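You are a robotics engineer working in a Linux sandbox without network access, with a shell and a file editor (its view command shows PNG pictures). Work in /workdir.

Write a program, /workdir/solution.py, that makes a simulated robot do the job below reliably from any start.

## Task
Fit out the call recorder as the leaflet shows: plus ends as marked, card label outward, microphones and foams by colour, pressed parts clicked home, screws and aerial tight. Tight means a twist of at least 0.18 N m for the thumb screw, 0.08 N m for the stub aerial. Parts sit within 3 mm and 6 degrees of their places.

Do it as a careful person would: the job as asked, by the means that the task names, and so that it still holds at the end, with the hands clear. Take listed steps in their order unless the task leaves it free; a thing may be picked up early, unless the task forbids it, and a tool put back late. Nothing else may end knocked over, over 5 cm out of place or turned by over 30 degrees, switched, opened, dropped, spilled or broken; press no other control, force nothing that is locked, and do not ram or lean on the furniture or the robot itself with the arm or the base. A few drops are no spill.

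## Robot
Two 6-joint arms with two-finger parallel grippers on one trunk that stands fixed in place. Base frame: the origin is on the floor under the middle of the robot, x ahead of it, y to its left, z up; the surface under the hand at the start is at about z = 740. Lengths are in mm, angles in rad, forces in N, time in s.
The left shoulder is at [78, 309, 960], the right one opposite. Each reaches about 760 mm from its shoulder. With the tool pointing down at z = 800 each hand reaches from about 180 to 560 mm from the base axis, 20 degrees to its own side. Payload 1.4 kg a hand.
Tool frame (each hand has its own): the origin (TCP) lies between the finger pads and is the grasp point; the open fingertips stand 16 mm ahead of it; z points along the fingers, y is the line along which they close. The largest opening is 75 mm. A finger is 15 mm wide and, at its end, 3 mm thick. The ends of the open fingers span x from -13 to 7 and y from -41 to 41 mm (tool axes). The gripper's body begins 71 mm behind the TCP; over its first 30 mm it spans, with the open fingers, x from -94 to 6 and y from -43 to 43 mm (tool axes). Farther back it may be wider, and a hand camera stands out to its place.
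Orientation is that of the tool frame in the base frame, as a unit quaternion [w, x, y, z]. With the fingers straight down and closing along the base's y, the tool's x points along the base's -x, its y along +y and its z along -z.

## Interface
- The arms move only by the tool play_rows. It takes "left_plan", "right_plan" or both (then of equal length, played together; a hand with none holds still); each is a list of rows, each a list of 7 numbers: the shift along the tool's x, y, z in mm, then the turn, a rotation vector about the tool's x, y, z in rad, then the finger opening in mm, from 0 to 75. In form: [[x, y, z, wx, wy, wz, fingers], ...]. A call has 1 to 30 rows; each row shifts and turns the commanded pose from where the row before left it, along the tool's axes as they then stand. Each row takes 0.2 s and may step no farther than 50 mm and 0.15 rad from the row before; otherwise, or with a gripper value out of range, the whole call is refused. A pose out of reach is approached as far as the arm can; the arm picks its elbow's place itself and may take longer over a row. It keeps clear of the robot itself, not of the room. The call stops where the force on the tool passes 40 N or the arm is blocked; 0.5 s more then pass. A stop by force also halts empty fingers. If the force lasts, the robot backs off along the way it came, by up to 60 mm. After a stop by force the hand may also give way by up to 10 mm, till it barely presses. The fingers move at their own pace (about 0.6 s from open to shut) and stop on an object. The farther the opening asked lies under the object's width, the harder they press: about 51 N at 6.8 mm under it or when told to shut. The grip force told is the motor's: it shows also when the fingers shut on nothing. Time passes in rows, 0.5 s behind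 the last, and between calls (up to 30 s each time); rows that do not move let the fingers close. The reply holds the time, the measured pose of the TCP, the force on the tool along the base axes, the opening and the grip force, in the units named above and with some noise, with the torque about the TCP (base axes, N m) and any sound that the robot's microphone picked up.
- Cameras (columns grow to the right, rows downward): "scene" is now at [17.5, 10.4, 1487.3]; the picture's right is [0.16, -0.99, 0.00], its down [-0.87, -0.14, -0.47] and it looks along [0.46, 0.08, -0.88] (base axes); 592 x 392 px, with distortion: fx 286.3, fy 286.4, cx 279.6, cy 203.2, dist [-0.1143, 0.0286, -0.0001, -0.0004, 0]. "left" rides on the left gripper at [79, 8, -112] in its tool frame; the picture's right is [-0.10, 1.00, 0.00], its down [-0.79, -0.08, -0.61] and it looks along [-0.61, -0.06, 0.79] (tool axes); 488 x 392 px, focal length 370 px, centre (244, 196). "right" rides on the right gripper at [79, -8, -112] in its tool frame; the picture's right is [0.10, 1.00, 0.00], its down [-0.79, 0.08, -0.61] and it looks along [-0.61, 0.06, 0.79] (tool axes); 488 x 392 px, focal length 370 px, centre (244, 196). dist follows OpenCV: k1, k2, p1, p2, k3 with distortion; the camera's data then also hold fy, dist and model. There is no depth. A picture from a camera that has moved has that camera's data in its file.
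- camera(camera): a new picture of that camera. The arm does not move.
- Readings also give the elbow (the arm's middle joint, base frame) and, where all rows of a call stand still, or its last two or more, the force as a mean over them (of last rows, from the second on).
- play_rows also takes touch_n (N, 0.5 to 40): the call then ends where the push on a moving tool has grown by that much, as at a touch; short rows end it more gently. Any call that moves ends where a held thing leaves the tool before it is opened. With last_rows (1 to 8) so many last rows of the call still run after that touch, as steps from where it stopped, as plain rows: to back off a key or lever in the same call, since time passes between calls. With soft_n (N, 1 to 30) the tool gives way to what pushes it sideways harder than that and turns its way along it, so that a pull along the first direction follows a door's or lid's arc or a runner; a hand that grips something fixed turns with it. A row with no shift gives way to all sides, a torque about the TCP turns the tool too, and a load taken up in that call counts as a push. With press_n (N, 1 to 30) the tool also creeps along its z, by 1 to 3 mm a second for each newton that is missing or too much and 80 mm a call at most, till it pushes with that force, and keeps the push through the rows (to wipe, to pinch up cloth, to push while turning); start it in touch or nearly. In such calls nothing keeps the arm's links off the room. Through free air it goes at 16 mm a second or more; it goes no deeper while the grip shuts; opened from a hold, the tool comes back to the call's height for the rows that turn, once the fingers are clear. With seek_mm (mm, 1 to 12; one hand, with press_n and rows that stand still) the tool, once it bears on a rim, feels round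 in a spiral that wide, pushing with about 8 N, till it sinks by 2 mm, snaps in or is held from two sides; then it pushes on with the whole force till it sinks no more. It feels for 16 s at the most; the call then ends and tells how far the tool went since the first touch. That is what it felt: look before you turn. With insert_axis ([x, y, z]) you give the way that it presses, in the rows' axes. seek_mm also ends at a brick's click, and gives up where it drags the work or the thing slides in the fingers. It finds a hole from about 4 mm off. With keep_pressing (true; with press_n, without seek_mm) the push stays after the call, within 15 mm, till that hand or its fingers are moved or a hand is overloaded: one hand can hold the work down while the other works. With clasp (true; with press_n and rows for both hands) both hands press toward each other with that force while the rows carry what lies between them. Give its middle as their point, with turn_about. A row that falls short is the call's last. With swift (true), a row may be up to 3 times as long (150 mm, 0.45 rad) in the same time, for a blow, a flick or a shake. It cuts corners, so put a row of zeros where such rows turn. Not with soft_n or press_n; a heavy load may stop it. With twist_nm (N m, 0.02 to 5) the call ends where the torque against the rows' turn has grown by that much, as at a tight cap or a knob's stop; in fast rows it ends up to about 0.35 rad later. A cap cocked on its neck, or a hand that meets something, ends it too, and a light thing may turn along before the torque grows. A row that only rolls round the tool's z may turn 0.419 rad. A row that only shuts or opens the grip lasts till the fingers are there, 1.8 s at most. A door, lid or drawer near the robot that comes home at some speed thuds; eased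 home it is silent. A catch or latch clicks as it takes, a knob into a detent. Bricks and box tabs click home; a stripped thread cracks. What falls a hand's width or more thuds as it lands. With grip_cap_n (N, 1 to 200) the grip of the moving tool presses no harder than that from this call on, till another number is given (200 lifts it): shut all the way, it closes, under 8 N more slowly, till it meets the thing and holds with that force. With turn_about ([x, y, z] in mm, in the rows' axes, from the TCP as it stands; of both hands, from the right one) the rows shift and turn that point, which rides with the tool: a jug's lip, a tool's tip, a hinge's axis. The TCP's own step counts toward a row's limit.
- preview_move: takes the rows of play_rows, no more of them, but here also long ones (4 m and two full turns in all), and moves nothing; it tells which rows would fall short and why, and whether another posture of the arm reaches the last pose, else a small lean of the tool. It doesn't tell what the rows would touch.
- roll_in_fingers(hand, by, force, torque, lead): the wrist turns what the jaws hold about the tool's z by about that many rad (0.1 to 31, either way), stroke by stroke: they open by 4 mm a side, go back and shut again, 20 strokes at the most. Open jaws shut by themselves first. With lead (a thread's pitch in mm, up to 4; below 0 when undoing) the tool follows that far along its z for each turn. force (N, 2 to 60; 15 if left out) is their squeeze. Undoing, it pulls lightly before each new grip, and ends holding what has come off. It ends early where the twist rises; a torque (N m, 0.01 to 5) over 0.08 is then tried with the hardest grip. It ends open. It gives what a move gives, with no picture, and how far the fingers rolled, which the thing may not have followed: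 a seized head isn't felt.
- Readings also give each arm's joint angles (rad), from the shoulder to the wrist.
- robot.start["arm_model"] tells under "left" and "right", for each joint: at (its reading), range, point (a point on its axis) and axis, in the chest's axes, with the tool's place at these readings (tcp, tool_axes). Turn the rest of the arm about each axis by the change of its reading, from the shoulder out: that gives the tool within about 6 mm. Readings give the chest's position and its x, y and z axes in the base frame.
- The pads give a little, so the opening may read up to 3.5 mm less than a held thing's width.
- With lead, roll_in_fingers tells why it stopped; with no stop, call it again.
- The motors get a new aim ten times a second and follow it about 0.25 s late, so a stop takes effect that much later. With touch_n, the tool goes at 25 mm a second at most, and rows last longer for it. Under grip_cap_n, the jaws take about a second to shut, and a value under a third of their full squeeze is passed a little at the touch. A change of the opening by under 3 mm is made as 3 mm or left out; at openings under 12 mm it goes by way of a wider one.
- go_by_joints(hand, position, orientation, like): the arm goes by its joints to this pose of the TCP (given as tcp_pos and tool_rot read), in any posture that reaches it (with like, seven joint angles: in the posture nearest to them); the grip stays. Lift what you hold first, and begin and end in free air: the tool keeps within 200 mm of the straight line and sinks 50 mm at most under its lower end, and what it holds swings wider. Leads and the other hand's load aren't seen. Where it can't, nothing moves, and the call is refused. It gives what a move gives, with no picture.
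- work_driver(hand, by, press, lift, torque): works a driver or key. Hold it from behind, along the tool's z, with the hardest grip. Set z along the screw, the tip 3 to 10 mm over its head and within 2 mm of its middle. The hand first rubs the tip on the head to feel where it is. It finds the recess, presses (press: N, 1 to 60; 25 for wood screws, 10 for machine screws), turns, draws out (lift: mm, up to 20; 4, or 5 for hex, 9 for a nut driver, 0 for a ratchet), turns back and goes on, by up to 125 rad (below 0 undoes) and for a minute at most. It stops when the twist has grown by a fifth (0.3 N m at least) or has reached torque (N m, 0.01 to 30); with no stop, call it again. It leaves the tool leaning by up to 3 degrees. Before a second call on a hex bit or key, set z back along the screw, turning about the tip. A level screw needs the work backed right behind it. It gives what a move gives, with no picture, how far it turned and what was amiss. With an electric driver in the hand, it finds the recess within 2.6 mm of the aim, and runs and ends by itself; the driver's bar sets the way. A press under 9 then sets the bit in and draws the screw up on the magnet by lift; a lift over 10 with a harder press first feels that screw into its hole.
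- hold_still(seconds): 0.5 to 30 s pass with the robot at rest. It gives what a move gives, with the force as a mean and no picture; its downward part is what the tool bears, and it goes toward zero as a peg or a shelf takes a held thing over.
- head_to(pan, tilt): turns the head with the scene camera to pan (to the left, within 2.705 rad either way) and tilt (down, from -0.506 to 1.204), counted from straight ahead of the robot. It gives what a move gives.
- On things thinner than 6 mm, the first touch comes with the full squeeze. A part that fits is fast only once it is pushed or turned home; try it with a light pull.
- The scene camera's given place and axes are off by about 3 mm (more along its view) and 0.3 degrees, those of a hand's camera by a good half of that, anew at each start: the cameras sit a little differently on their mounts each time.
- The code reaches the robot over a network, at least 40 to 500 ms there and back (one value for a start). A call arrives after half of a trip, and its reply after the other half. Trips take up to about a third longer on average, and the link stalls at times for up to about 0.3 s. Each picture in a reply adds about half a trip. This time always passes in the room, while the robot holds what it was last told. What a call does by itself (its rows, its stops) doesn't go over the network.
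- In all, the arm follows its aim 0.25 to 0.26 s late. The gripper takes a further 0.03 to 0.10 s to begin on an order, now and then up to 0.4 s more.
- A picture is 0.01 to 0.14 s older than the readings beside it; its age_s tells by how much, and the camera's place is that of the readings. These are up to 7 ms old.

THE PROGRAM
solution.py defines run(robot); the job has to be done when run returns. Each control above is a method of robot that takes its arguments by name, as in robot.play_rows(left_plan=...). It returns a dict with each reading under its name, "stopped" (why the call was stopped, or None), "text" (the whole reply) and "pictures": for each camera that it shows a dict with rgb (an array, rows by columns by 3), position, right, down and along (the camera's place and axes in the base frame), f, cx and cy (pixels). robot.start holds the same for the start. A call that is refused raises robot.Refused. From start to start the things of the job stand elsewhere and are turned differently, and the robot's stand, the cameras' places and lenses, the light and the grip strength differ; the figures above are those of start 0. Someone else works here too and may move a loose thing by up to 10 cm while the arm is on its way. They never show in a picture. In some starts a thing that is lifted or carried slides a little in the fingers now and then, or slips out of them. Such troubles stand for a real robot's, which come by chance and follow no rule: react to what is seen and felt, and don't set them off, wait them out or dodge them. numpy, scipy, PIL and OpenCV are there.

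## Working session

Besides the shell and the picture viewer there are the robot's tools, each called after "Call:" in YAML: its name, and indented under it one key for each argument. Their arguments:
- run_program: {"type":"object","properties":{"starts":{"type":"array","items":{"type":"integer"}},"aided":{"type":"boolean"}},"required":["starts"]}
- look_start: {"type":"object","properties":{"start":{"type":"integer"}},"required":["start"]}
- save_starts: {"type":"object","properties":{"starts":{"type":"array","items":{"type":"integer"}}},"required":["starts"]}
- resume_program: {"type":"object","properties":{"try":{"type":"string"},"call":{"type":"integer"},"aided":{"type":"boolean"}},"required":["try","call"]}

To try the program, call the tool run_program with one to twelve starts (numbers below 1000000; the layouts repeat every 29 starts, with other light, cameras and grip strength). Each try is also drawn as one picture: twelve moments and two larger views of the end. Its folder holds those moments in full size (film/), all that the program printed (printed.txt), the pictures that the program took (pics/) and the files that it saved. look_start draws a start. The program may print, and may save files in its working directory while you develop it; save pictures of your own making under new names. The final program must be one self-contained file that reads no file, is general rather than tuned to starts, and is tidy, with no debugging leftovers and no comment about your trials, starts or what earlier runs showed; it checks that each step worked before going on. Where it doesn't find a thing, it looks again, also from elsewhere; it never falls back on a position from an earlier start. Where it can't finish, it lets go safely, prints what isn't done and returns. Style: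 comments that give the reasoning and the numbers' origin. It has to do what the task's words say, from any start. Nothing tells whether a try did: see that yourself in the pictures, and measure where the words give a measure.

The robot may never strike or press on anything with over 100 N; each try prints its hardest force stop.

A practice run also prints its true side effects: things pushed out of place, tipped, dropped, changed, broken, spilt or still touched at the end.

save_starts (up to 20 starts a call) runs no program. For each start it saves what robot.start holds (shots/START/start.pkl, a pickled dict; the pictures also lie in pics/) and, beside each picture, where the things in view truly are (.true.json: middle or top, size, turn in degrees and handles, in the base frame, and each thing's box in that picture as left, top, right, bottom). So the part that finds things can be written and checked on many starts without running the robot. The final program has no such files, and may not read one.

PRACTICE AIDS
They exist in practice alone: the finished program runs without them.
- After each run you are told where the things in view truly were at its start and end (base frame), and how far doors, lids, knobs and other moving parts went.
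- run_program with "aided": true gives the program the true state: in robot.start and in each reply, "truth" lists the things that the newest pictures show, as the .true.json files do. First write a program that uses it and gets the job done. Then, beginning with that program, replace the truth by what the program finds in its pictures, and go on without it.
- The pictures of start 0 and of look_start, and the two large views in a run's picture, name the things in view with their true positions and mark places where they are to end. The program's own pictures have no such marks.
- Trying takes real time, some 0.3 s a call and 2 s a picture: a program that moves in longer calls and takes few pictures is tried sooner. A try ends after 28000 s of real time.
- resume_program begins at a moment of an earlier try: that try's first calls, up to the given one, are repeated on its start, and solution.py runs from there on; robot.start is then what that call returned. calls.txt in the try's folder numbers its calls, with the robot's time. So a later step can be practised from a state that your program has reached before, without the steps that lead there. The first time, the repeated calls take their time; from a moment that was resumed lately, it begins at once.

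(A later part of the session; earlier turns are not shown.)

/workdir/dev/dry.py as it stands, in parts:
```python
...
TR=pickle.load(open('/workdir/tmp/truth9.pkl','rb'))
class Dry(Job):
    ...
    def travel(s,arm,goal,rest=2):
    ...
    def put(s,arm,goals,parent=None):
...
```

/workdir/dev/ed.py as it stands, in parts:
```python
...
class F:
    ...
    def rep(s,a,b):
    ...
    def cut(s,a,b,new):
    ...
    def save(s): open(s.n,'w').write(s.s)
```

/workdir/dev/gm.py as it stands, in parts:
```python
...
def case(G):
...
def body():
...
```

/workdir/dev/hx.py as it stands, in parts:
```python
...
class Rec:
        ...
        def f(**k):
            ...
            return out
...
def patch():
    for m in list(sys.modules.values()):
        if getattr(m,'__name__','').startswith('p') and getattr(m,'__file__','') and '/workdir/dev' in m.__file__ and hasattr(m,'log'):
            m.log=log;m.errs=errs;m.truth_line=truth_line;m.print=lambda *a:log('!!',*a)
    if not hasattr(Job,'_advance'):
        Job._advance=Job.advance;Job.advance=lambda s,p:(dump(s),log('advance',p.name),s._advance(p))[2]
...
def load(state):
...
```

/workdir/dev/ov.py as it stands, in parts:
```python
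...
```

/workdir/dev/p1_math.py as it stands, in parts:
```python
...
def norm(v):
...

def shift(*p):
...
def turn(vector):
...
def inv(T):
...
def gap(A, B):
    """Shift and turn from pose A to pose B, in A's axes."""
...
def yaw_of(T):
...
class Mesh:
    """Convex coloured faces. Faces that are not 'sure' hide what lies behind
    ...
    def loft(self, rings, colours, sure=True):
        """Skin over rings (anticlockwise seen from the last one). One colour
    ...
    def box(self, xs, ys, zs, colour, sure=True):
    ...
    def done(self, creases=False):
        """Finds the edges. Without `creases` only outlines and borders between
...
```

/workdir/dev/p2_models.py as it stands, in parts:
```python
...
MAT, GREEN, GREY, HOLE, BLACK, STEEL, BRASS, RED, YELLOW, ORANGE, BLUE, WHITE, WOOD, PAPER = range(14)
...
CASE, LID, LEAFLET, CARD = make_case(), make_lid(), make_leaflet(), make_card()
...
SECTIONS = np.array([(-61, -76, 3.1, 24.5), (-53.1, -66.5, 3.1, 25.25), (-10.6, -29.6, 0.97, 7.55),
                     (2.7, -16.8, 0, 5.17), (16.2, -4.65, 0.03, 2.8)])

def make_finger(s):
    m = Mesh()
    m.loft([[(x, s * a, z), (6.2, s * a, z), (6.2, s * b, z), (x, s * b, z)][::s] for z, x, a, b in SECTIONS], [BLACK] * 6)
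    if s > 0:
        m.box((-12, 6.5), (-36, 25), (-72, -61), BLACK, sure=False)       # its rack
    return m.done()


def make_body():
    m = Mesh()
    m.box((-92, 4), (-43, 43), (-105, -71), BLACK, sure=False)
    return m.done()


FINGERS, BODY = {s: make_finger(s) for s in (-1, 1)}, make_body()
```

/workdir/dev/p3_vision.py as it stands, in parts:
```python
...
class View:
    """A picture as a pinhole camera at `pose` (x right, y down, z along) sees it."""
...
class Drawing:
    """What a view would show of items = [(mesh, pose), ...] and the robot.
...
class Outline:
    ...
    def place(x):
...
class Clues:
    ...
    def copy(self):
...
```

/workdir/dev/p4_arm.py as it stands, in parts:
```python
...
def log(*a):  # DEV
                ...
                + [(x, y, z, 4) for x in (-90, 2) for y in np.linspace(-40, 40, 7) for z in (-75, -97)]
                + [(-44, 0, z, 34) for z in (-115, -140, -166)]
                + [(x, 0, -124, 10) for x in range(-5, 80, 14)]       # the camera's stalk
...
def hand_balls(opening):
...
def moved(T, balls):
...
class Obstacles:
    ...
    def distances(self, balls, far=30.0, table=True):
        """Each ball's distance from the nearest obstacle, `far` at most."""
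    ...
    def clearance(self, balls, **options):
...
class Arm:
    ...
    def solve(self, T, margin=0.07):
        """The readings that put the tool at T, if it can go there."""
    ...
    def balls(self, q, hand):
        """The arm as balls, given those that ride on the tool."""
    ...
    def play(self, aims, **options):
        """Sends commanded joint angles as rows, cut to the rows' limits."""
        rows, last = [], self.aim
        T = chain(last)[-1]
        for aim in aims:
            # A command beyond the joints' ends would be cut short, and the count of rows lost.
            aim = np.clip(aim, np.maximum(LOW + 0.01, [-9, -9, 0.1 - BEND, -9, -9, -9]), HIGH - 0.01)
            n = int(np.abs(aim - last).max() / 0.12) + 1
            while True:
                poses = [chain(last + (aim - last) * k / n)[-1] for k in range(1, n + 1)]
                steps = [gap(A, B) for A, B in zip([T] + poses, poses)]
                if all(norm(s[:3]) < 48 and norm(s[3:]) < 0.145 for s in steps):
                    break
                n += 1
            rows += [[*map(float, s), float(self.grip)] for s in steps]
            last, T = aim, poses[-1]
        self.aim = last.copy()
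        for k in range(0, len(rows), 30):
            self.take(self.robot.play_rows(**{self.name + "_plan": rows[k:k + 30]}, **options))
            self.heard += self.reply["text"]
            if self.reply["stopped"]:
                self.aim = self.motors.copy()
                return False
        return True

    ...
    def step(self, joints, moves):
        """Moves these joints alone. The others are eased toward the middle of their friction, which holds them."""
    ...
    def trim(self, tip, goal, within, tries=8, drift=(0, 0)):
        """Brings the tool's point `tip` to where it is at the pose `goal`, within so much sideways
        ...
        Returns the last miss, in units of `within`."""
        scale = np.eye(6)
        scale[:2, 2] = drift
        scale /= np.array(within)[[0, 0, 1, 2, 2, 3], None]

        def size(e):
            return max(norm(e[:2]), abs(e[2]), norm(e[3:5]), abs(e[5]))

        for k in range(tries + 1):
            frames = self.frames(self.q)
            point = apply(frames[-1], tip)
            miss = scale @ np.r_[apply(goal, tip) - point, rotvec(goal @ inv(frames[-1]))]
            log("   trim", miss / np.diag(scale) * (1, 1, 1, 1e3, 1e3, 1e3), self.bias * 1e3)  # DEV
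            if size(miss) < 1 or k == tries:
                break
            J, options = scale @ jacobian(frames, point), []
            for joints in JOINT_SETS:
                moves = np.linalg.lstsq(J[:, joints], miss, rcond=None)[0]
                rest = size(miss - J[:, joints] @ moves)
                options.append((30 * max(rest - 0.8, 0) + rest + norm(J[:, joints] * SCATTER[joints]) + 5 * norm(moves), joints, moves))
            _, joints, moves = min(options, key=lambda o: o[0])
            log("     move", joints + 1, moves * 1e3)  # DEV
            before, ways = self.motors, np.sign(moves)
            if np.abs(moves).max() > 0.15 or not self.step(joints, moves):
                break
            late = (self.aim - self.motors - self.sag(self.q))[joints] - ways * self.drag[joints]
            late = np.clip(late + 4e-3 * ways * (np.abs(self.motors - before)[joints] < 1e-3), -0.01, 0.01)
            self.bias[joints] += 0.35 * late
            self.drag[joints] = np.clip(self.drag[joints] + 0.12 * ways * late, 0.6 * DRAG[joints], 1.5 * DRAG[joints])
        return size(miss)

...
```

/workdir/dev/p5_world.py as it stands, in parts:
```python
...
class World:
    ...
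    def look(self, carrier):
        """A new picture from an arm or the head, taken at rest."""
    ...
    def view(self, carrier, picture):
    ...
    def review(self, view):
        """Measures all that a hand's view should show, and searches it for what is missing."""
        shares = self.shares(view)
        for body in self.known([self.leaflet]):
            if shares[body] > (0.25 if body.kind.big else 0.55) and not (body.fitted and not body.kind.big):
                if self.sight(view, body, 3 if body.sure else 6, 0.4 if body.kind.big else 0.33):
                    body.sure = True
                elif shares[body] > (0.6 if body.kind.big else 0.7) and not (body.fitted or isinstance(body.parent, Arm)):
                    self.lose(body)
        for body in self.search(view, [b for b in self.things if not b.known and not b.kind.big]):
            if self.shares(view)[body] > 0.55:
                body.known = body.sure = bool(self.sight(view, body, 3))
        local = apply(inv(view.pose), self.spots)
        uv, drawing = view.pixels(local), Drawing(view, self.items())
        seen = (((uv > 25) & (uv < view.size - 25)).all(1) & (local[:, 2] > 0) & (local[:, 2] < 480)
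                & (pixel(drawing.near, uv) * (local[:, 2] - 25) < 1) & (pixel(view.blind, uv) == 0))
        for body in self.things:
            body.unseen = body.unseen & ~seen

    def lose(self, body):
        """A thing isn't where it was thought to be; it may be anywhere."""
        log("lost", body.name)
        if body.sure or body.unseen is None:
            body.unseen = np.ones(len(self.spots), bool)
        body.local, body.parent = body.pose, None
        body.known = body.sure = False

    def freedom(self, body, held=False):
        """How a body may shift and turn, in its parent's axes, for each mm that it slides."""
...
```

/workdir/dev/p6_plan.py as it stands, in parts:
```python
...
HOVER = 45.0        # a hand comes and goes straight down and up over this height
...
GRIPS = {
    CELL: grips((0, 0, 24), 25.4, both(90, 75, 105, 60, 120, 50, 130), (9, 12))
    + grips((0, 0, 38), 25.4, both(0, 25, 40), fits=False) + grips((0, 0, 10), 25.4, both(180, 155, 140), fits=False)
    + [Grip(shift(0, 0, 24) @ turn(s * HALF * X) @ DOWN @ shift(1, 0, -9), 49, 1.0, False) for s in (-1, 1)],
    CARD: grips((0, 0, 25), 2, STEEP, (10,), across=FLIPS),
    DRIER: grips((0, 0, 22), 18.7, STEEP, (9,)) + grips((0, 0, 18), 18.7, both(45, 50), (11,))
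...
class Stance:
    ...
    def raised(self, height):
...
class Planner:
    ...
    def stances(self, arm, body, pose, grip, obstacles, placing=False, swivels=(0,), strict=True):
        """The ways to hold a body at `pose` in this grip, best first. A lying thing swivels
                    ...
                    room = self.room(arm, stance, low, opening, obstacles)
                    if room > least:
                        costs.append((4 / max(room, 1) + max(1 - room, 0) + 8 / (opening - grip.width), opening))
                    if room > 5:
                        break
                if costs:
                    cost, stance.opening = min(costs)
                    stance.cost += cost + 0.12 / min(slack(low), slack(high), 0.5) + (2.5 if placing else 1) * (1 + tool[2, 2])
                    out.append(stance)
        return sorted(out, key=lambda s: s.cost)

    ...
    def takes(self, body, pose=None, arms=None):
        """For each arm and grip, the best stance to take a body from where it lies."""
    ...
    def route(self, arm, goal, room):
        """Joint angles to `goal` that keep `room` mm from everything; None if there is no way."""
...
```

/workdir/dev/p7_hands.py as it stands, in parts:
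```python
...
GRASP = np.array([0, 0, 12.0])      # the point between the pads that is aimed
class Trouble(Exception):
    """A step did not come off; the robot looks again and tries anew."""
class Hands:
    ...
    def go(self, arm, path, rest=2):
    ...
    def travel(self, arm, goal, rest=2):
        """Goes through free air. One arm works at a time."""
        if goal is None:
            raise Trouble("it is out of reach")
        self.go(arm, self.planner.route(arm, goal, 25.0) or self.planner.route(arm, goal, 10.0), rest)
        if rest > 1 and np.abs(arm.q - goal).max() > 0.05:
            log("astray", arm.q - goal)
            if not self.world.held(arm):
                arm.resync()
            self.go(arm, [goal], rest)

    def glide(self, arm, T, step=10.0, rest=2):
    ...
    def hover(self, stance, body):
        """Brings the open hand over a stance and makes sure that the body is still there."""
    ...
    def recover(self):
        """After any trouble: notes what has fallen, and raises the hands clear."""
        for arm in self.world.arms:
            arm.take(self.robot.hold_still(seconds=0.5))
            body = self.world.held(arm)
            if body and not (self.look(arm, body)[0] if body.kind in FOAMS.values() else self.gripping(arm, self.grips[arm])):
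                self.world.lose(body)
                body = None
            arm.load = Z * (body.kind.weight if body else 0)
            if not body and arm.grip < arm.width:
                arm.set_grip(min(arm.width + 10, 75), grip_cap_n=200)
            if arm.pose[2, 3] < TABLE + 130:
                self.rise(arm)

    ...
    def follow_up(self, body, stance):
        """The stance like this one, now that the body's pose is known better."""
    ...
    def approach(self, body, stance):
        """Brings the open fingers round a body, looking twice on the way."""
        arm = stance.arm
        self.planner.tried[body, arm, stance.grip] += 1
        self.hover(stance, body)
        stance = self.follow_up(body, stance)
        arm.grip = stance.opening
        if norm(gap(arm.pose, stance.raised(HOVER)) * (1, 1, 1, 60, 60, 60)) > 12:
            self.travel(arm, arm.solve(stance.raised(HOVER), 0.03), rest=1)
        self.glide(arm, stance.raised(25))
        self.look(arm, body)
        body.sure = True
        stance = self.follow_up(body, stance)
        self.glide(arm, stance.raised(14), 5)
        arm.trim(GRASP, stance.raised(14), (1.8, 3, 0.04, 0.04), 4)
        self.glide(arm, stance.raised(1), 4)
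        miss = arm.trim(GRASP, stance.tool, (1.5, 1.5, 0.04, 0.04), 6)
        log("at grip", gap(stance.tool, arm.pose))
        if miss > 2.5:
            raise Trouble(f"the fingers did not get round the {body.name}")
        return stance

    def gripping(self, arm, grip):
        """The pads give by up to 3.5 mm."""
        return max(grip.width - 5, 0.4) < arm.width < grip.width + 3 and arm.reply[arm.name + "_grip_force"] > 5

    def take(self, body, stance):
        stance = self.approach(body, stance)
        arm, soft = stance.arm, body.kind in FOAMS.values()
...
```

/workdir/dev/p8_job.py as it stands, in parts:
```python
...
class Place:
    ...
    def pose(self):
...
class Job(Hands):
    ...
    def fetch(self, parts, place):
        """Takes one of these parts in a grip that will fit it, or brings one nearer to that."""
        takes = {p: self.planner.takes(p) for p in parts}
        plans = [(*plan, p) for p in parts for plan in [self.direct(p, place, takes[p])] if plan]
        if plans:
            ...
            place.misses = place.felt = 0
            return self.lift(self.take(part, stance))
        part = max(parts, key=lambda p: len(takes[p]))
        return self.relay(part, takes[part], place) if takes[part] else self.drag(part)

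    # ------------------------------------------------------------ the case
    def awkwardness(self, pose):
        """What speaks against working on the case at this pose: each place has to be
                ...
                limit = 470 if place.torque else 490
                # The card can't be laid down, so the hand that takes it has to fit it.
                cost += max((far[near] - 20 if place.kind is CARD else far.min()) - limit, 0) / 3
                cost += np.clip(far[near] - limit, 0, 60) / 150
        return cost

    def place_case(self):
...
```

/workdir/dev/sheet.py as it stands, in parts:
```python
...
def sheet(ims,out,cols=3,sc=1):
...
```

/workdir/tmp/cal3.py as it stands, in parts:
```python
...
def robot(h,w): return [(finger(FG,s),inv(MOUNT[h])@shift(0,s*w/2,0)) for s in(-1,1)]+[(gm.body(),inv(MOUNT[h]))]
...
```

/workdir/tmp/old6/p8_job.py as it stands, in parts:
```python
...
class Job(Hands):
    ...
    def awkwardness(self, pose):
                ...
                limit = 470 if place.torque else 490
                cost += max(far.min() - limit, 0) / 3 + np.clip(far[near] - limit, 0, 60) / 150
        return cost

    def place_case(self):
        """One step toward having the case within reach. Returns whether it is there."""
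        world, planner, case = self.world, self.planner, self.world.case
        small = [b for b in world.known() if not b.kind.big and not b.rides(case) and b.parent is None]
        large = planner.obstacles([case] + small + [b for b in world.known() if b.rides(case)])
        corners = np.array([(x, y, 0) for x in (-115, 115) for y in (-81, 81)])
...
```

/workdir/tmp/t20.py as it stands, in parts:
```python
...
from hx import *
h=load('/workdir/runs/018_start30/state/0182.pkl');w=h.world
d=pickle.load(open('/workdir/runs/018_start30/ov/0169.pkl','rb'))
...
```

```bash
cd /workdir; head -22 runs/018_start43/log.txt | grep -v still | cut -c1-330; head -20 runs/018_start45/log.txt | grep -v still| cut -c1-330; python dev/ov.py 018_start43 20,28 2 0.8; cp tmp/a.png tmp/b.png;  python dev/ov.py 018_start45 24,42 2 0.6; python -c "
import cv2,numpy as np
a=cv2.imread('/workdir/tmp/a.png');b=cv2.imread('/workdir/tmp/b.png');w=max(a.shape[1],b.shape[1])
cv2.imwrite('/workdir/tmp/a.png',np.vstack([np.pad(x,((0,0),(0,w-x.shape[1]),(0,0))) for x in (b,a)]))"
```

```text
[6 13] ink [np.float32(39.915375), np.float32(27.791924)]
[6 13] survey ov/0006.jpg
[6 13] survey case:[ 0.5 -0.6 -0. ] lid:[0.7 0.8 0.5] red foam:[ 0.2 -0.9 -1.5] yellow foam:[ 1.6 -0.7 -1.5] red microphone:[ 1.3 -1.6  0. ] yellow microphone:[ 0.5 -4.7  0. ] cell 1:[ 1.5 -0.9  0. ] cell 2:[0.2 0.5 0. ] cell 3:[ 0.8 -1.1  0. ] cell 4:[1.5 0.  0. ] aerial:[ 1.4 -1.1  0.1] screw 1:[-0.9 -0.7  0.6] screw 2:[ 1.5 -
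[9 24] inspect right [ 629.54 -104.64  764.  ] doubt: ['lid', 'board', 'block', 'leaflet', 'red foam', 'yellow foam', 'yellow microphone', 'cell 1', 'cell 2', 'cell 3', 'cell 4', 'aerial', 'screw 1', 'screw 2', 'card', 'drier'] ov/0009.jpg
[13 36] inspect left [665.69 196.3  760.5 ] doubt: ['block', 'leaflet', 'red foam', 'yellow foam', 'yellow microphone', 'cell 1', 'cell 2', 'cell 3', 'cell 4', 'aerial', 'screw 1', 'screw 2', 'card'] ov/0013.jpg
[17 47] inspect right [ 463.01 -385.67  755.  ] doubt: ['leaflet', 'cell 1', 'cell 2', 'cell 3', 'cell 4', 'screw 2', 'card'] ov/0017.jpg
[20 53] lost lid
[20 53] inspect right [356.02 -39.51 753.  ] doubt: ['lid', 'leaflet', 'cell 2', 'cell 4', 'screw 2', 'card'] ov/0020.jpg
[24 67] inspect left [321.22 175.24 753.  ] doubt: ['lid', 'leaflet', 'screw 2', 'card'] ov/0024.jpg
[28 81] lost yellow foam
[28 81] inspect right [ 249.27 -329.28  749.  ] doubt: ['lid', 'leaflet', 'yellow foam', 'card'] ov/0028.jpg
[32 94] inspect left [444.09 239.14 764.57] doubt: ['lid', 'leaflet', 'yellow foam'] ov/0032.jpg
[35 100] ink [np.float32(38.75973), np.float32(29.224197)]
[35 100] survey ov/0035.jpg
[6 11] ink [np.float32(24.14434), np.float32(39.951176)]
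[6 11] survey ov/0006.jpg
[6 11] survey case:[-1.8 -3.8 -0. ] lid:[-3.4 -4.7  0.5] red foam:[-1.4 -3.4 -1.5] yellow foam:[-0.1 -4.  -1.5] red microphone:[-3.5 -2.7 -0. ] yellow microphone:[-2.9 -2.1  0.6] cell 1:[ 0.4 -3.4 -0. ] cell 2:[-0.5 -5.7 -0. ] cell 3:[ 1.6 -5.7  0. ] cell 4:[-1.5 -5.8  0. ] aerial:[-0.3 -1.8  0.1] screw 1:[ 0.1 -1.5 -0.4] screw 
[12 32] inspect right [526.21  -9.76 764.  ] doubt: ['board', 'block', 'leaflet', 'red foam', 'yellow foam', 'red microphone', 'yellow microphone', 'cell 1', 'cell 2', 'cell 3', 'cell 4', 'aerial', 'screw 1', 'screw 2', 'card', 'drier'] ov/0012.jpg
[17 51] inspect left [515.11 289.3  750.5 ] doubt: ['block', 'leaflet', 'red foam', 'yellow foam', 'red microphone', 'yellow microphone', 'cell 1', 'cell 2', 'aerial', 'screw 1', 'screw 2'] ov/0017.jpg
[21 64] inspect right [ 497.32 -280.28  755.  ] doubt: ['leaflet', 'cell 1', 'cell 2', 'aerial', 'screw 1'] ov/0021.jpg
[24 70] lost lid
[24 70] inspect right [385.53 -57.89 753.  ] doubt: ['lid', 'leaflet', 'cell 2', 'aerial', 'screw 1'] ov/0024.jpg
[28 84] inspect left [403.87 299.42 753.  ] doubt: ['lid', 'leaflet', 'aerial', 'screw 1'] ov/0028.jpg
[33 99] inspect right [ 527.56 -358.56  790.  ] doubt: ['lid', 'leaflet'] ov/0033.jpg
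[38 119] inspect left [721.85 124.87 760.53] doubt: ['lid', 'leaflet'] ov/0038.jpg
[42 131] ink [np.float32(24.846296), np.float32(42.33372)]
```

View /workdir/tmp/a.png

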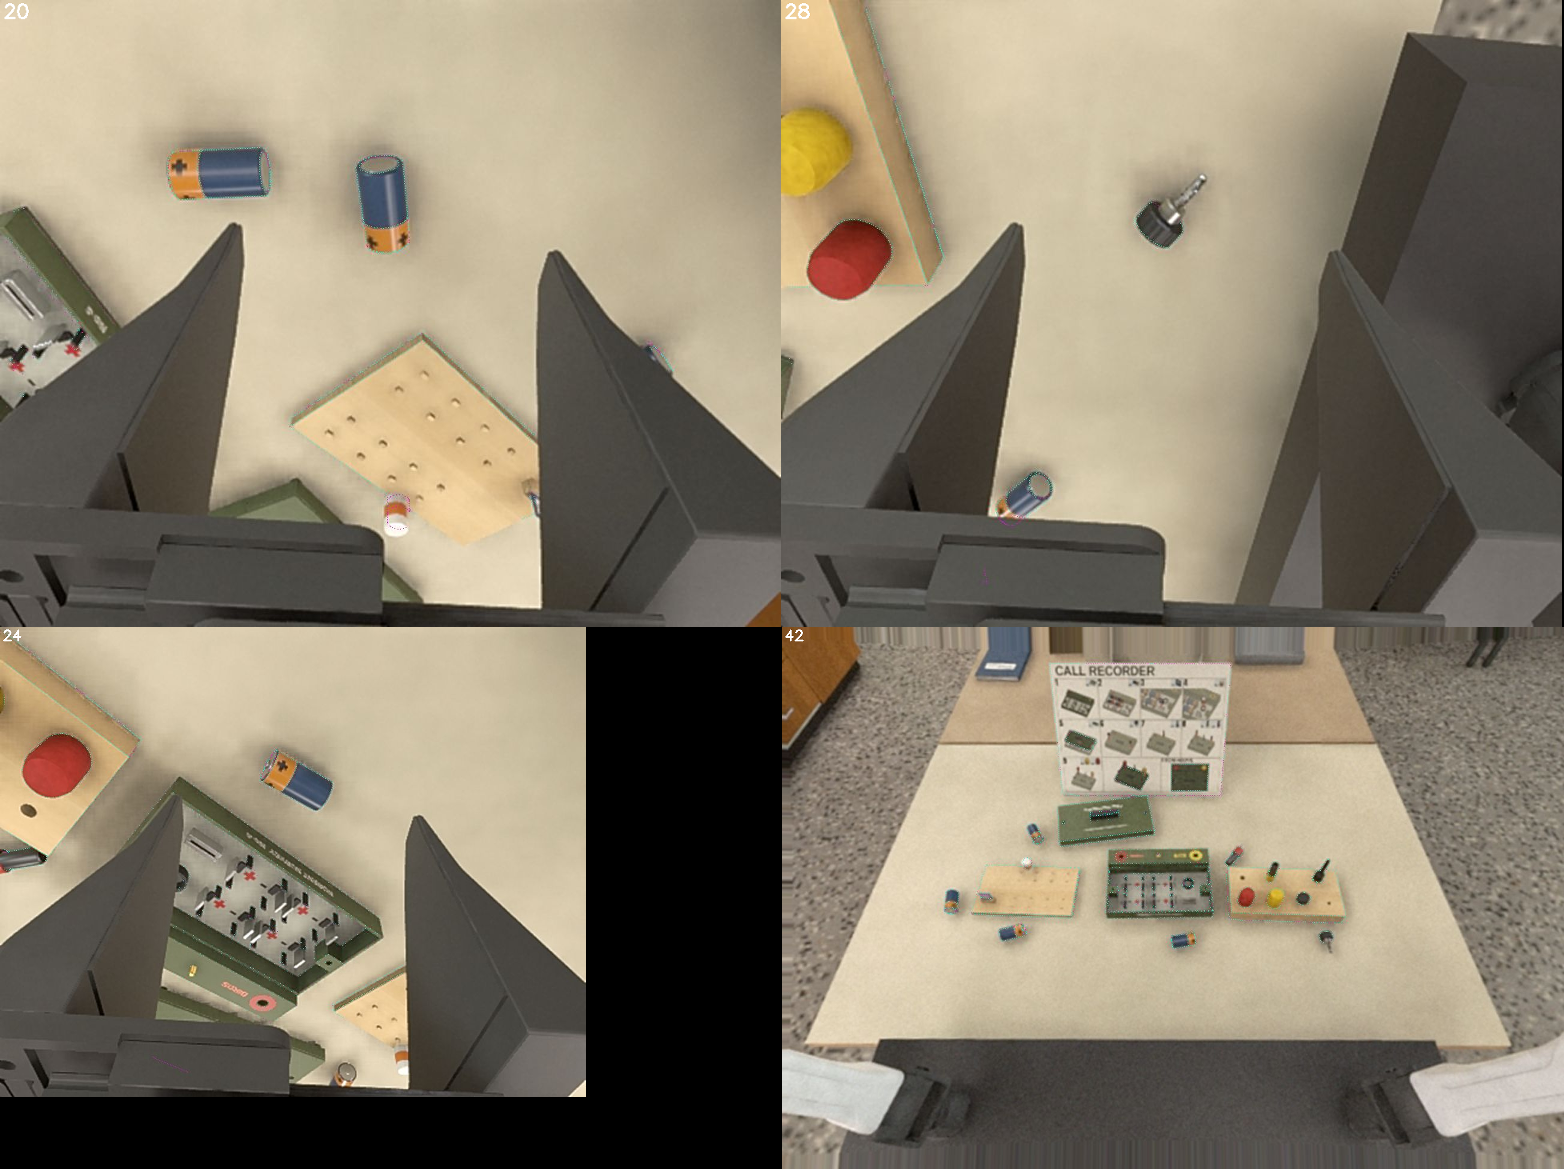

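```bash
cd /workdir/dev; sed -n '/^class View/,/^class Outline/p' p3_vision.py; cat > ../tmp/t22.py <<'E'
import sys; sys.path.insert(0,'/workdir/dev')
from hx import *
from sheet import sheet
ims=[]
for run,n in (('018_start43',20),('018_start43',13),('018_start43',230),('018_start30',125)):
    import glob
    fs=sorted(glob.glob(f'/workdir/runs/{run}/ov/*.pkl'),key=lambda f:abs(int(f[-8:-4])-n))
    d=pickle.load(open(fs[0],'rb'));rgb=cv2.imdecode(d['raw'],1).astype(np.float32)
    k=int(d['cam']=='right');v=View(rgb,d['f'],d['centre'],d['pose'])
    v.robot=[(FINGERS[s],inv(d['mounts'][k])@shift(0,s*d['widths'][k]/2,0)) for s in (-1,1)]+[(BODY,inv(d['mounts'][k]))]
    o=Drawing(v,[]).owner
    im=rgb.copy();im[o!=-1]=im[o!=-1]*0.7+(70,0,0)
    im=im.astype(np.uint8);cv2.putText(im,d['cam'],(4,22),0,.8,(255,255,255),2);ims.append(im)
sheet(ims,'/workdir/tmp/a.png',2,1.2)
E
python ../tmp/t22.py
```

```text
class View:
    """A picture as a pinhole camera at `pose` (x right, y down, z along) sees it."""

    def __init__(self, rgb, f, centre, pose):
        self.rgb, self.f, self.centre, self.pose = rgb, f, np.array(centre, float), pose
        self.size = np.array(rgb.shape[1::-1])
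        self.raw, self.tones = rgb, rgb @ OPPONENT.T
        self.robot = []     # (mesh, pose in the camera's frame) of robot parts in view
        self.blind = np.zeros(rgb.shape[:2], np.uint8)      # pixels that tell nothing
        self.table = self.blind == 0                        # pixels with the table behind them

    def develop(self, gain):
        self.rgb = self.raw * gain
        self.tones = self.rgb @ OPPONENT.T

    def pixels(self, local):
        return self.f * local[..., :2] / np.maximum(local[..., 2:], 1.0) + self.centre

    def project(self, points):
        return self.pixels(apply(inv(self.pose), points))

    def rays(self, uv):
        uv = (np.asarray(uv, float) - self.centre) / self.f
        return np.concatenate([uv, np.ones_like(uv[..., :1])], -1) @ self.pose[:3, :3].T

    def at_height(self, uv, z):
        d = self.rays(uv)
        return self.pose[:3, 3] + d * (z - self.pose[2, 3]) / np.minimum(d[..., 2:], -1e-3)

    def window(self, mesh, pose, margin):
        """Corners of the part of the picture that holds this mesh."""
        uv = self.project(apply(pose, mesh.points))
        low = np.clip(uv.min(0) - margin, 0, self.size - 2).astype(int)
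        return low, np.clip(uv.max(0) + margin + 1, low + 2, self.size).astype(int)


class Drawing:
    """What a view would show of items = [(mesh, pose), ...] and the robot.
    owner is the item's index, -1 for the table and -2 for the robot."""

    def __init__(self, view, items, window=None):
        self.low, high = window or (np.zeros(2, int), view.size)
        shape = tuple((high - self.low)[::-1])
        self.f = view.f
        self.centre = view.centre - self.low
        self.near = np.zeros(shape, np.float32)     # 1 / depth
        self.owner = np.full(shape, -1, np.int16)
        self.rgb = np.empty(shape + (3,), np.float32)
        self.rgb[:] = PAINTS[MAT]
        self.paint = np.full(shape, MAT, np.uint8)
        self.up = view.pose[2, :3]
        back = inv(view.pose)
        for k, (mesh, pose) in enumerate(items):
            self.add(mesh, back @ pose, k)
        for mesh, local in view.robot:
            self.add(mesh, local, -2)

    def add(self, mesh, local, owner):
        P = apply(local, mesh.points)
        N = mesh.normal @ local[:3, :3].T
        first = mesh.start[:-1]
        away = (N * P[first]).sum(1)
        uv = self.f * P[:, :2] / np.maximum(P[:, 2:], 5.0) + self.centre
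        size = self.near.shape[::-1]
        low = np.clip(np.floor(np.minimum.reduceat(uv, first)), 0, size).astype(int)
        high = np.clip(np.ceil(np.maximum.reduceat(uv, first)) + 1, 0, size).astype(int)
        shown = (away < -1e-3) & (high > low).all(1) & (np.minimum.reduceat(P[:, 2], first) > 5)
        colour = PAINTS[mesh.colour] * (0.64 + 0.36 * N @ self.up)[:, None]    # the light comes from above
        for k in np.flatnonzero(shown):
            (u0, v0), (u1, v1) = low[k], high[k]
            mask = np.zeros((v1 - v0, u1 - u0), np.uint8)
            corners = (uv[mesh.start[k]:mesh.start[k + 1]] - low[k]) * 16
            cv2.fillConvexPoly(mask, np.rint(corners).astype(np.int32), 1, shift=4)
            a, b, c = N[k] / away[k]
            near = ((np.arange(u0, u1) - self.centre[0]) * (a / self.f)
                    + ((np.arange(v0, v1) - self.centre[1]) * (b / self.f) + c)[:, None])
            near = np.minimum(near, 1 / P[mesh.start[k]:mesh.start[k + 1], 2].min())
            area = np.s_[v0:v1, u0:u1]
            wins = (mask > 0) & (near > self.near[area])
            self.near[area][wins] = near[wins]
            self.owner[area][wins] = owner
            self.rgb[area][wins] = colour[k]
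            self.paint[area][wins] = mesh.colour[k]

    def read(self, layer, uv):
        return pixel(layer, uv - self.low)


def pixel(image, uv):
    uv = np.clip(np.rint(uv).astype(int), 0, np.array(image.shape[1::-1]) - 1)
    return image[uv[..., 1], uv[..., 0]]


def sample(image, uv):
    uv = uv.astype(np.float32)
    return cv2.remap(image, uv[..., 0], uv[..., 1], cv2.INTER_LINEAR, borderMode=cv2.BORDER_REPLICATE)


def likeness(seen, wanted, level):
    """0..1: how well colour steps `seen` match the steps `wanted` where the
    picture has the brightness `level`."""
    size, due = np.linalg.norm(seen, axis=-1), np.linalg.norm(wanted, axis=-1)
    cos = (seen * wanted).sum(-1) / (size * due + 1e-6)
    strong = size ** 2 / (size ** 2 + (0.16 * due + 0.03 * level + 2) ** 2)
    return strong * np.maximum(cos, 0) ** 2


class Outline:
```

View /workdir/tmp/a.png

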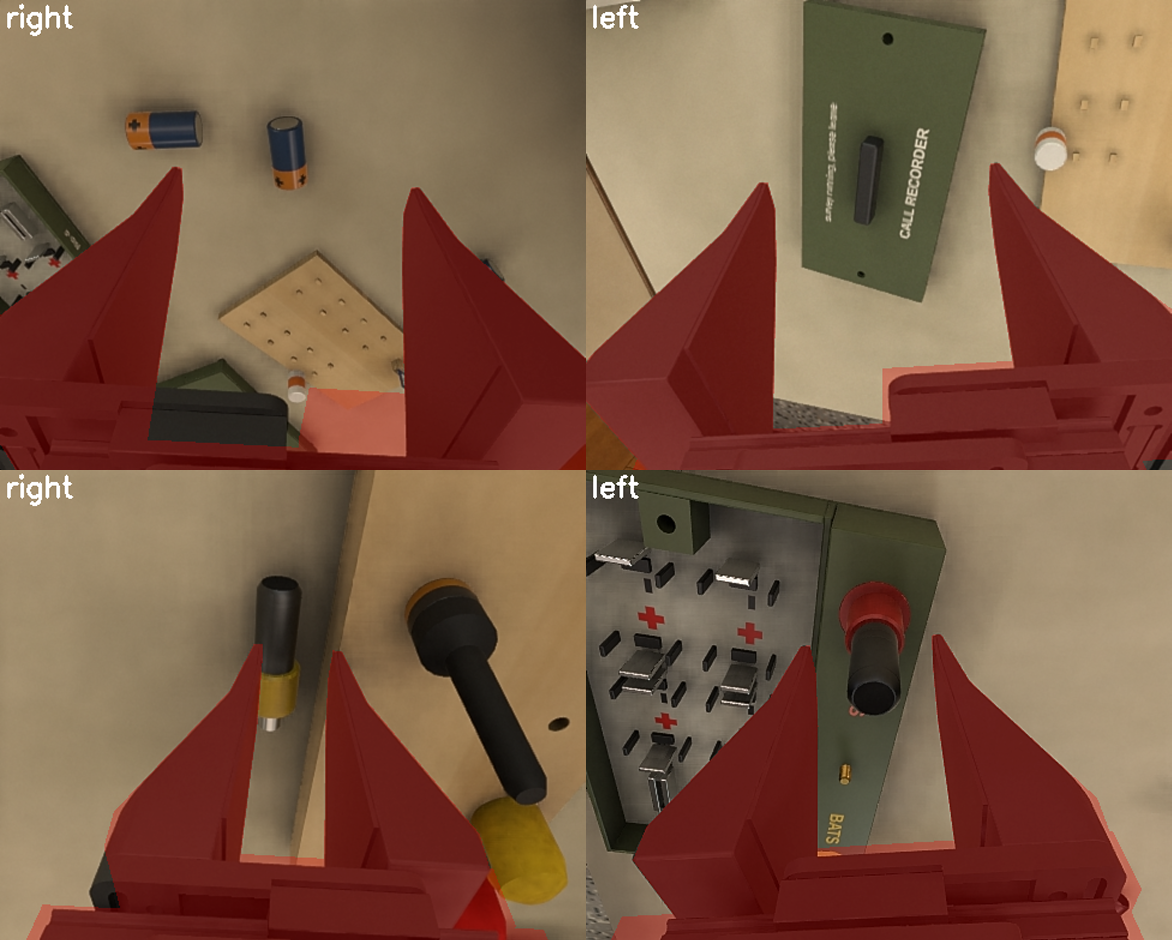

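```bash
cd /workdir/dev; cat ed.py; grep -n "FINGERS\|BODY\|unseen\|\.tried" p*.py tw.py hx.py dry.py | cut -c1-170; cat dry.py
```

```text
"""dev: tiny edit helper"""
class F:
    def __init__(s,name): s.n='/workdir/dev/'+name;s.s=open(s.n).read()
    def rep(s,a,b):
        assert s.s.count(a)==1,(s.s.count(a),a)
        s.s=s.s.replace(a,b);return s
    def cut(s,a,b,new):
        i=s.s.index(a);j=s.s.index(b,i);s.s=s.s[:i]+new+s.s[j:];return s
    def save(s): open(s.n,'w').write(s.s)
p2_models.py:180:FINGERS, BODY = {s: make_finger(s) for s in (-1, 1)}, make_body()
p4_arm.py:176:        self.unseen = None      # which spots of the table are still to be searched for it
p5_world.py:72:        items = [(FINGERS[s], shift(0, s * arm.width / 2, 0)) for s in (-1, 1)] + [(BODY, np.eye(4))]
p5_world.py:118:                view.robot = [(FINGERS[s], inv(arm.mount) @ shift(0, s * arm.width / 2, 0)) for s in (-1, 1)]
p5_world.py:119:                view.robot.append((BODY, inv(arm.mount)))
p5_world.py:226:            body.unseen = body.unseen & ~seen
p5_world.py:231:        if body.sure or body.unseen is None:
p5_world.py:232:            body.unseen = np.ones(len(self.spots), bool)
p6_plan.py:80:        self.tried = collections.Counter()      # by (body, arm, grip); a new try prefers another way
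p6_plan.py:151:                            stance.cost += self.tried[body, arm, grip]
p7_hands.py:94:        if world.card.unseen is None and world.board.known:
p7_hands.py:102:            if body.unseen is None:
p7_hands.py:103:                body.unseen = np.ones(len(world.spots), bool)
p7_hands.py:138:            body = next((b for b in doubtful if b.known), None) or next((b for b in doubtful if b.unseen.any()), None)
p7_hands.py:150:                left = np.flatnonzero(body.unseen)
p7_hands.py:152:                body.unseen[k] = False
p7_hands.py:183:        self.planner.tried[body, arm, stance.grip] += 1
dry.py:25:        body.put(a.pose@inv(st.grip.pose),np.zeros(6),a);s.grips[a]=st.grip;s.st=st;s.planner.tried[body,a,st.grip]+=1
"""dev: runs the planner through a whole job with things teleported"""
import sys; sys.path.insert(0,'/workdir/dev')
from tw import *
import p8_job
from p8_job import *
p8_job.truth_line=lambda b:None
TR=pickle.load(open('/workdir/tmp/truth9.pkl','rb'))
class Dry(Job):
    def __init__(s,n,poses):
        Arm.resync=lambda a:None
        r=Fake(pickle.load(open(f'/workdir/shots/{n%29}/start.pkl','rb')));r.Refused=KeyboardInterrupt
        super().__init__(r);w=s.world;s.line=f'{n}:'
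        w.table=np.array([[195,-600],[968,600.]])
        for b in w.things:
            if b.name in poses: b.put(poses[b.name],np.zeros(6));b.sure=True
        for a in w.arms: s.park(a)
    def survey(s): pass
    def locate(s): pass
    def recover(s): pass
    def travel(s,arm,goal,rest=2):
        if goal is None or not(s.planner.route(arm,goal,25.) or s.planner.route(arm,goal,10.)): s.line+=' NOROUTE'
        if goal is not None: arm.q=goal
    def take(s,body,st):
        a=st.arm;s.park(s.world.other(a));s.travel(a,a.solve(st.raised(HOVER)));a.q=a.solve(st.tool)
        body.put(a.pose@inv(st.grip.pose),np.zeros(6),a);s.grips[a]=st.grip;s.st=st;s.planner.tried[body,a,st.grip]+=1
        s.line+=f' {a.name[0].upper()}:{body.name[0]+body.name[-1] if " " in body.name else body.name}{np.degrees(np.arccos(min(1,-st.tool[2,2]))):.0f}';return st
    def lift(s,st): st.arm.q=st.arm.solve(st.raised(HOVER))
    def put(s,arm,goals,parent=None):
        b=s.world.held(arm);st=s.placing(arm,goals)
        if st is None: s.line+=' BADPUT';raise Trouble('badput')
        s.travel(arm,arm.solve(st.raised(HOVER)));b.put(st.tool@b.local,np.zeros(6),parent);s.line+=f'>{np.degrees(np.arccos(min(1,-st.tool[2,2]))):.0f}';return st
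    def set_down(s,arm,goal): s.put(arm,[goal]);s.line+='(T)'
    def fit(s,arm,place):
        b=s.world.held(arm);st=s.put(arm,place.goals(),place.host)
        if st.tool[2,2]<-.95 and not place.torque: place.felt=2
    def finish(s,part,place):
        if place.torque:
            run=max((s.sweep(a,part,part.pose,g) for a in s.world.arms for g in GRIPS[part.kind] if g.pose[2,2]<-.99),key=len);s.line+=f'(turn{len(run)})'
        elif not [x for x in s.planner.takes(part).values() if x.tool[2,2]<-.95 and x.grip.fits]: s.line+='(NOUP)'
        place.felt=2
    def drag(s,b):
        r=s.planner.rake(b);s.line+=f' DRAG:{b.name}{r and r[1][:2].round()}'
        if not r: raise Trouble('norake')
        b.put(shift(r[1]*.6)@b.pose,np.zeros(6))
    def persist(s,step,tries): return super().persist(step,min(tries,8))
if __name__=='__main__':
  for n in list(map(int,sys.argv[1:])) or TR:
    t=time.time();j=Dry(n,TR[n][1]);j.work();c=j.world.case.pose;print(j.line,'| case',c[:2,3].round(),round(np.degrees(yaw_of(c))),round(time.time()-t),'s',flush=True)
```

```bash
cd /workdir/dev; cat > ../tmp/e1.py <<'E'
from ed import F
F('p2_models.py').cut('def make_finger(s):','FINGERS, BODY','''def make_finger(s):
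    m = Mesh()
    m.loft([[(x, s * a, z), (6.2, s * a, z), (6.2, s * b, z), (x, s * b, z)][::s] for z, x, a, b in SECTIONS], [BLACK] * 6)
    return m.done()


def make_cover(*box):
    m = Mesh()
    m.box(*box, BLACK, sure=False)
    return m.done()


''').rep('FINGERS, BODY = {s: make_finger(s) for s in (-1, 1)}, make_body()','''FINGERS = {s: make_finger(s) for s in (-1, 1)}
RACK, BODY = make_cover((-12, 6.5), (-31, 31), (-72, -61)), make_cover((-92, 4), (-43, 43), (-105, -71))


def hand_meshes(side, opening):
    """The fingers, the rack that the hand's camera sees on the outer one, and the gripper's body."""
    return [*((FINGERS[s], shift(0, s * opening / 2, 0)) for s in (-1, 1)),
            (RACK, shift(0, side * (opening / 2 - 6), 0)), (BODY, np.eye(4))]''').save()
F('p5_world.py').rep('items = [(FINGERS[s], shift(0, s * arm.width / 2, 0)) for s in (-1, 1)] + [(BODY, np.eye(4))]','items = hand_meshes(arm.side, arm.width)'
).rep('''                view.robot = [(FINGERS[s], inv(arm.mount) @ shift(0, s * arm.width / 2, 0)) for s in (-1, 1)]
                view.robot.append((BODY, inv(arm.mount)))
''','''                view.robot = [(mesh, inv(arm.mount) @ pose) for mesh, pose in hand_meshes(arm.side, arm.width)]
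''').rep('''not (body.fitted or isinstance(body.parent, Arm)):
                    self.lose(body)
''','''not (body.fitted or isinstance(body.parent, Arm)):
                    if not body.sure:
                        self.lose(body)
                    body.sure = False
''').rep('''            body.unseen = body.unseen & ~seen
''','''            body.unseen = (body.unseen | body.sure) & (~seen | body.known)
''').rep('''        if body.sure or body.unseen is None:
            body.unseen = np.ones(len(self.spots), bool)
''','').save()
F('p4_arm.py').rep('''                + [(-44, 0, z, 34)''','''                + [(x, y, z, r) for x, z, r in ((-86, -67, 7), (-74, -56, 6)) for y in np.linspace(-36, 36, 7)]     # a rack
                + [(-44, 0, z, 34)''').rep('''            before, ways = self.motors, np.sign(moves)
            if np.abs(moves).max() > 0.15 or not self.step(joints, moves):
                break
''','''            before, ways = self.motors, np.sign(moves)
            if np.abs(moves).max() > 0.15 or stuck > 2 or not self.step(joints, moves):
                break
            # A hand that stays far off, try after try, rests on something.
            stuck = stuck + 1 if norm(self.motors - before) < 0.15 * norm(moves) and norm(moves) > 0.02 else 0
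''').rep('''        for k in range(tries + 1):
            frames = self.frames(self.q)
''','''        stuck = 0
        for k in range(tries + 1):
            frames = self.frames(self.q)
''').save()
F('p6_plan.py').rep('''        self.tried = collections.Counter()      # by (body, arm, grip); a new try prefers another way
''','''        self.failed = []        # (body, tool's pose); a new try prefers another way
''').rep('''                    out.append(stance)
''','''                    stance.cost += sum(max(3 - 6 * norm(gap(T, tool) * (0.005, 0.005, 0.005, 1, 1, 1)), 0)
                                       for b, T in self.failed if b is body)
                    out.append(stance)
''').rep('''                            stance.cost += self.tried[body, arm, grip]
''','').save()
F('p7_hands.py').rep('''        self.go(arm, self.planner.route(arm, goal, 25.0) or self.planner.route(arm, goal, 10.0), rest)
''','''        self.go(arm, next(filter(None, (self.planner.route(arm, goal, room) for room in (25, 10, 3))), None), rest)
''').rep('''            arm.load = Z * (body.kind.weight if body else 0)
''','''            arm.load, arm.bias = Z * (body.kind.weight if body else 0), np.zeros(6)
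''').cut('''        self.planner.tried[body, arm, stance.grip] += 1
''','''    def gripping''','''        self.hover(stance, body)
        stance = self.follow_up(body, stance)
        arm.grip = stance.opening
        if norm(gap(arm.pose, stance.raised(HOVER)) * (1, 1, 1, 60, 60, 60)) > 12:
            self.travel(arm, arm.solve(stance.raised(HOVER), 0.03), rest=1)
        # The hand trails its command by up to 7 mm, so it is trimmed before it has less room than that.
        hand, obstacles = hand_balls(stance.opening), self.planner.obstacles()
        top = max([h + 7 for h in (14, 21, 28, 35) if obstacles.clearance(moved(stance.raised(h), hand), table=False) < 7] + [14])
        self.glide(arm, stance.raised(max(top, 25)))
        self.look(arm, body)
        body.sure = True
        stance = self.follow_up(body, stance)
        for height in np.linspace(top, 0, 1 + int(np.ceil(top / 15))):
            if height < 25:
                self.glide(arm, stance.raised(max(height, 1)), 4)
            miss = arm.trim(GRASP, stance.raised(height), (1.8, 3, 0.04, 0.04) if height else (1.5, 1.5, 0.04, 0.04))
            if miss > 2.5:
                log("at grip", height, gap(stance.tool, arm.pose))
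                self.planner.failed.append((body, stance.tool))
                raise Trouble(f"the fingers did not get round the {body.name}")
        log("at grip", top, gap(stance.tool, arm.pose))
        return stance

''').rep('''            if height < 25:
                self.glide(arm, stance.raised(max(height, 1)), 4)
''','''            if height < max(top, 25):
                self.glide(arm, stance.raised(max(height, 1)), 4)
''').rep('''            body.sure = False
            raise Trouble(f"the fingers shut to''','''            body.sure = False
            self.planner.failed.append((body, stance.tool))
            raise Trouble(f"the fingers shut to''').rep('''        while True:
            doubtful''','''        for _ in range(80):
            doubtful''').save()
F('p8_job.py').rep('''                # The card can't be laid down, so the hand that takes it has to fit it.
                cost += max((far[near] - 20 if place.kind is CARD else far.min()) - limit, 0) / 3
                cost += np.clip(far[near] - limit, 0, 60) / 150
        return cost
''','''                cost += max(far.min() - limit, 0) / 3 + np.clip(far[near] - limit, 0, 60) / 150
                # The card can't be laid down, so the hand that takes it has to fit it in the same grip.
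                if place.kind is CARD and world.card.parent is world.board and cost < 10:
                    cost += min((10 * (1 + grip.pose[2, 2]) for arm in world.arms for grip in GRIPS[CARD] if all(
                        arm.solve(shift(0, 0, h) @ T @ grip.pose, 0.15) is not None
                        for T in (world.card.pose, pose @ local) for h in (HOVER, 0))), default=10)
        return cost
''').rep('''        part = max(parts, key=lambda p: len(takes[p]))
''','''        part = max(parts, key=lambda p: len(takes[p]))
        if part.parent is self.world.board:
            raise Trouble(f"no hand can take the {part.name} to its place")
''').save()
F('dry.py').rep(";s.planner.tried[body,a,st.grip]+=1","").rep("or s.planner.route(arm,goal,10.))","or s.planner.route(arm,goal,10.) or s.planner.route(arm,goal,3.))").rep("b.sure=True\n","b.sure=True\n        w.card.put(w.card.pose,np.zeros(6),w.board)\n").save()
E
PYTHONPATH=. python ../tmp/e1.py && grep -n "collections" p*.py; (python dry.py 38 29 > ../tmp/d1.txt 2>&1 &  python dry.py 54 36 > ../tmp/d2.txt 2>&1; wait); cat ../tmp/d1.txt ../tmp/d2.txt
```

```text
p1_math.py:1:import collections
The recorder is fitted out.
38: R:case15>15(T) L:c20>0 L:c115>0 L:c421>15 DRAG:cell 3[-97.  26.] L:c345>0(T) R:c30>0 L:card0>0 L:drier0>0 L:lid40>40(T) L:lid0>0 R:s225>65(turn16) L:s10>0(T) L:s135>55(turn16) R:aerial0>0(turn6) R:re36>36(T) R:re29>65 R:ye15>15 R:rm0>0 R:ym0>0 | case [310.   0.] 90 74 s
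The recorder is fitted out.
29: L:c10>0(T) R:case40>40(T) L:c20>0 L:c30>0 L:c10>0 L:c415>15 L:card0>0 L:drier0>0(T) R:drier40>50 DRAG:lid[-66.  18.] L:lid40>40(T) L:lid0>0 R:s135>55(turn16) R:s242>30(turn16) R:aerial0>0(turn16) R:re29>65 R:ye15>15 R:rm0>0 R:ym15>15 | case [350. 100.] 120 101 s
Trying again: no hand can take the card to its place
Trying again: no hand can take the card to its place
Trying again: no hand can take the card to its place
Trying again: no hand can take the card to its place
Trying again: no hand can take the card to its place
Trying again: no hand can take the card to its place
Trying again: no hand can take the card to its place
Trying again: no hand can take the card to its place
Not fitted: card, drier, lid, thumb screw, thumb screw, aerial, red microphone, yellow microphone, red foam, yellow foam
54: R:case0>0(T) L:c130>30 L:c330>30(T) R:c30>0 L:c245>0(T) R:c20>0 DRAG:cell 4[-97. -26.] R:c445>0(T) R:c40>0 | case [ 350. -150.] 180 56 s
The recorder is fitted out.
36: R:case15>15(T) L:c40>0 L:c115>15 L:c340>40 R:c221>15 L:card0>0 L:drier30>30 DRAG:lid[-50. -87.] DRAG:lid[-50. -87.] L:lid40>40(T) L:lid0>0 L:s17>65(turn16) R:s235>55(turn16) R:aerial0>0(turn6) R:re36>36(T) R:re39>55 R:ye36>36(T) L:ye39>55 R:rm15>15 R:ym0>0 | case [310.   0.] 90 79 s
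```

```bash
cd /workdir/dev; cat > ../tmp/t23.py <<'E'
import sys; sys.path.insert(0,'/workdir/dev')
from dry import *
j=Dry(54,TR[54][1]);w=j.world
w.case.put(shift(350,-150,740)@turn(np.pi*Z),np.zeros(6))
p=j.places[4];print(w.card.pose[:3,3],yaw_of(w.card.pose),p.pose[:3,3],j.awkwardness(w.case.pose))
ob=j.planner.obstacles([w.card])
for arm in w.arms:
  for g in GRIPS[CARD]:
    qs=[arm.solve(shift(0,0,h)@T@g.pose,0.15) for T in (w.card.pose,p.pose) for h in (HOVER,0)]
    if all(q is not None for q in qs):
        print(arm.name,g.pose[:3,2],qs[1],qs[3],len(j.planner.stances(arm,w.card,w.card.pose,g,ob)),len(j.planner.stances(arm,w.card,p.pose,g,ob,True)))
        B=arm.balls(qs[3],hand_balls(9));d=ob.distances(B);print(d.min(),B[d.argmin()])
        B=arm.balls(qs[2],hand_balls(9));d=ob.distances(B);print(d.min(),B[d.argmin()])
E
python ../tmp/t23.py
```

```text
[448. 176. 749.] -1.53588974175501 [ 284. -104.  747.] 1.0034472453148586
left [-0.5   0.   -0.87] [-0.57  1.11 -0.46 -0.34  0.43 -0.9 ] [-1.33  0.82  0.12 -1.08  0.51 -1.85] 1 0
-32.39416605070767 [ 168.01 -142.5   908.61   46.  ]
-20.576260936815117 [153.42 -64.   865.16   4.  ]
left [-0.26  0.   -0.97] [-0.5   0.92 -0.21 -0.58  0.23 -1.03] [-1.24  0.8   0.02 -0.91  0.25 -1.91] 1 0
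-3.6610363656968445 [170.34 -64.   852.32   4.  ]
-1.6561914738187236 [170.34 -64.   897.32   4.  ]
left [-0.  0. -1.] [-0.21  0.68  0.15 -0.83  0.    1.81] [-0.99  1.01 -0.46 -0.55  0.    0.99] 1 0
2.4604989415154677 [ 197. -104.  904.   26.]
29.999999999999996 [295.35 -97.11 822.     2.38]
right [-0.64  0.   -0.77] [ 0.79  1.25 -0.84 -0.93  0.49  0.68] [ 0.94  0.23  1.04 -1.73 -0.55 -0.81] 1 0
-63.49383102997419 [ 132.51 -104.    817.2    26.  ]
-58.80465555102387 [ 132.51 -104.    862.2    26.  ]
```

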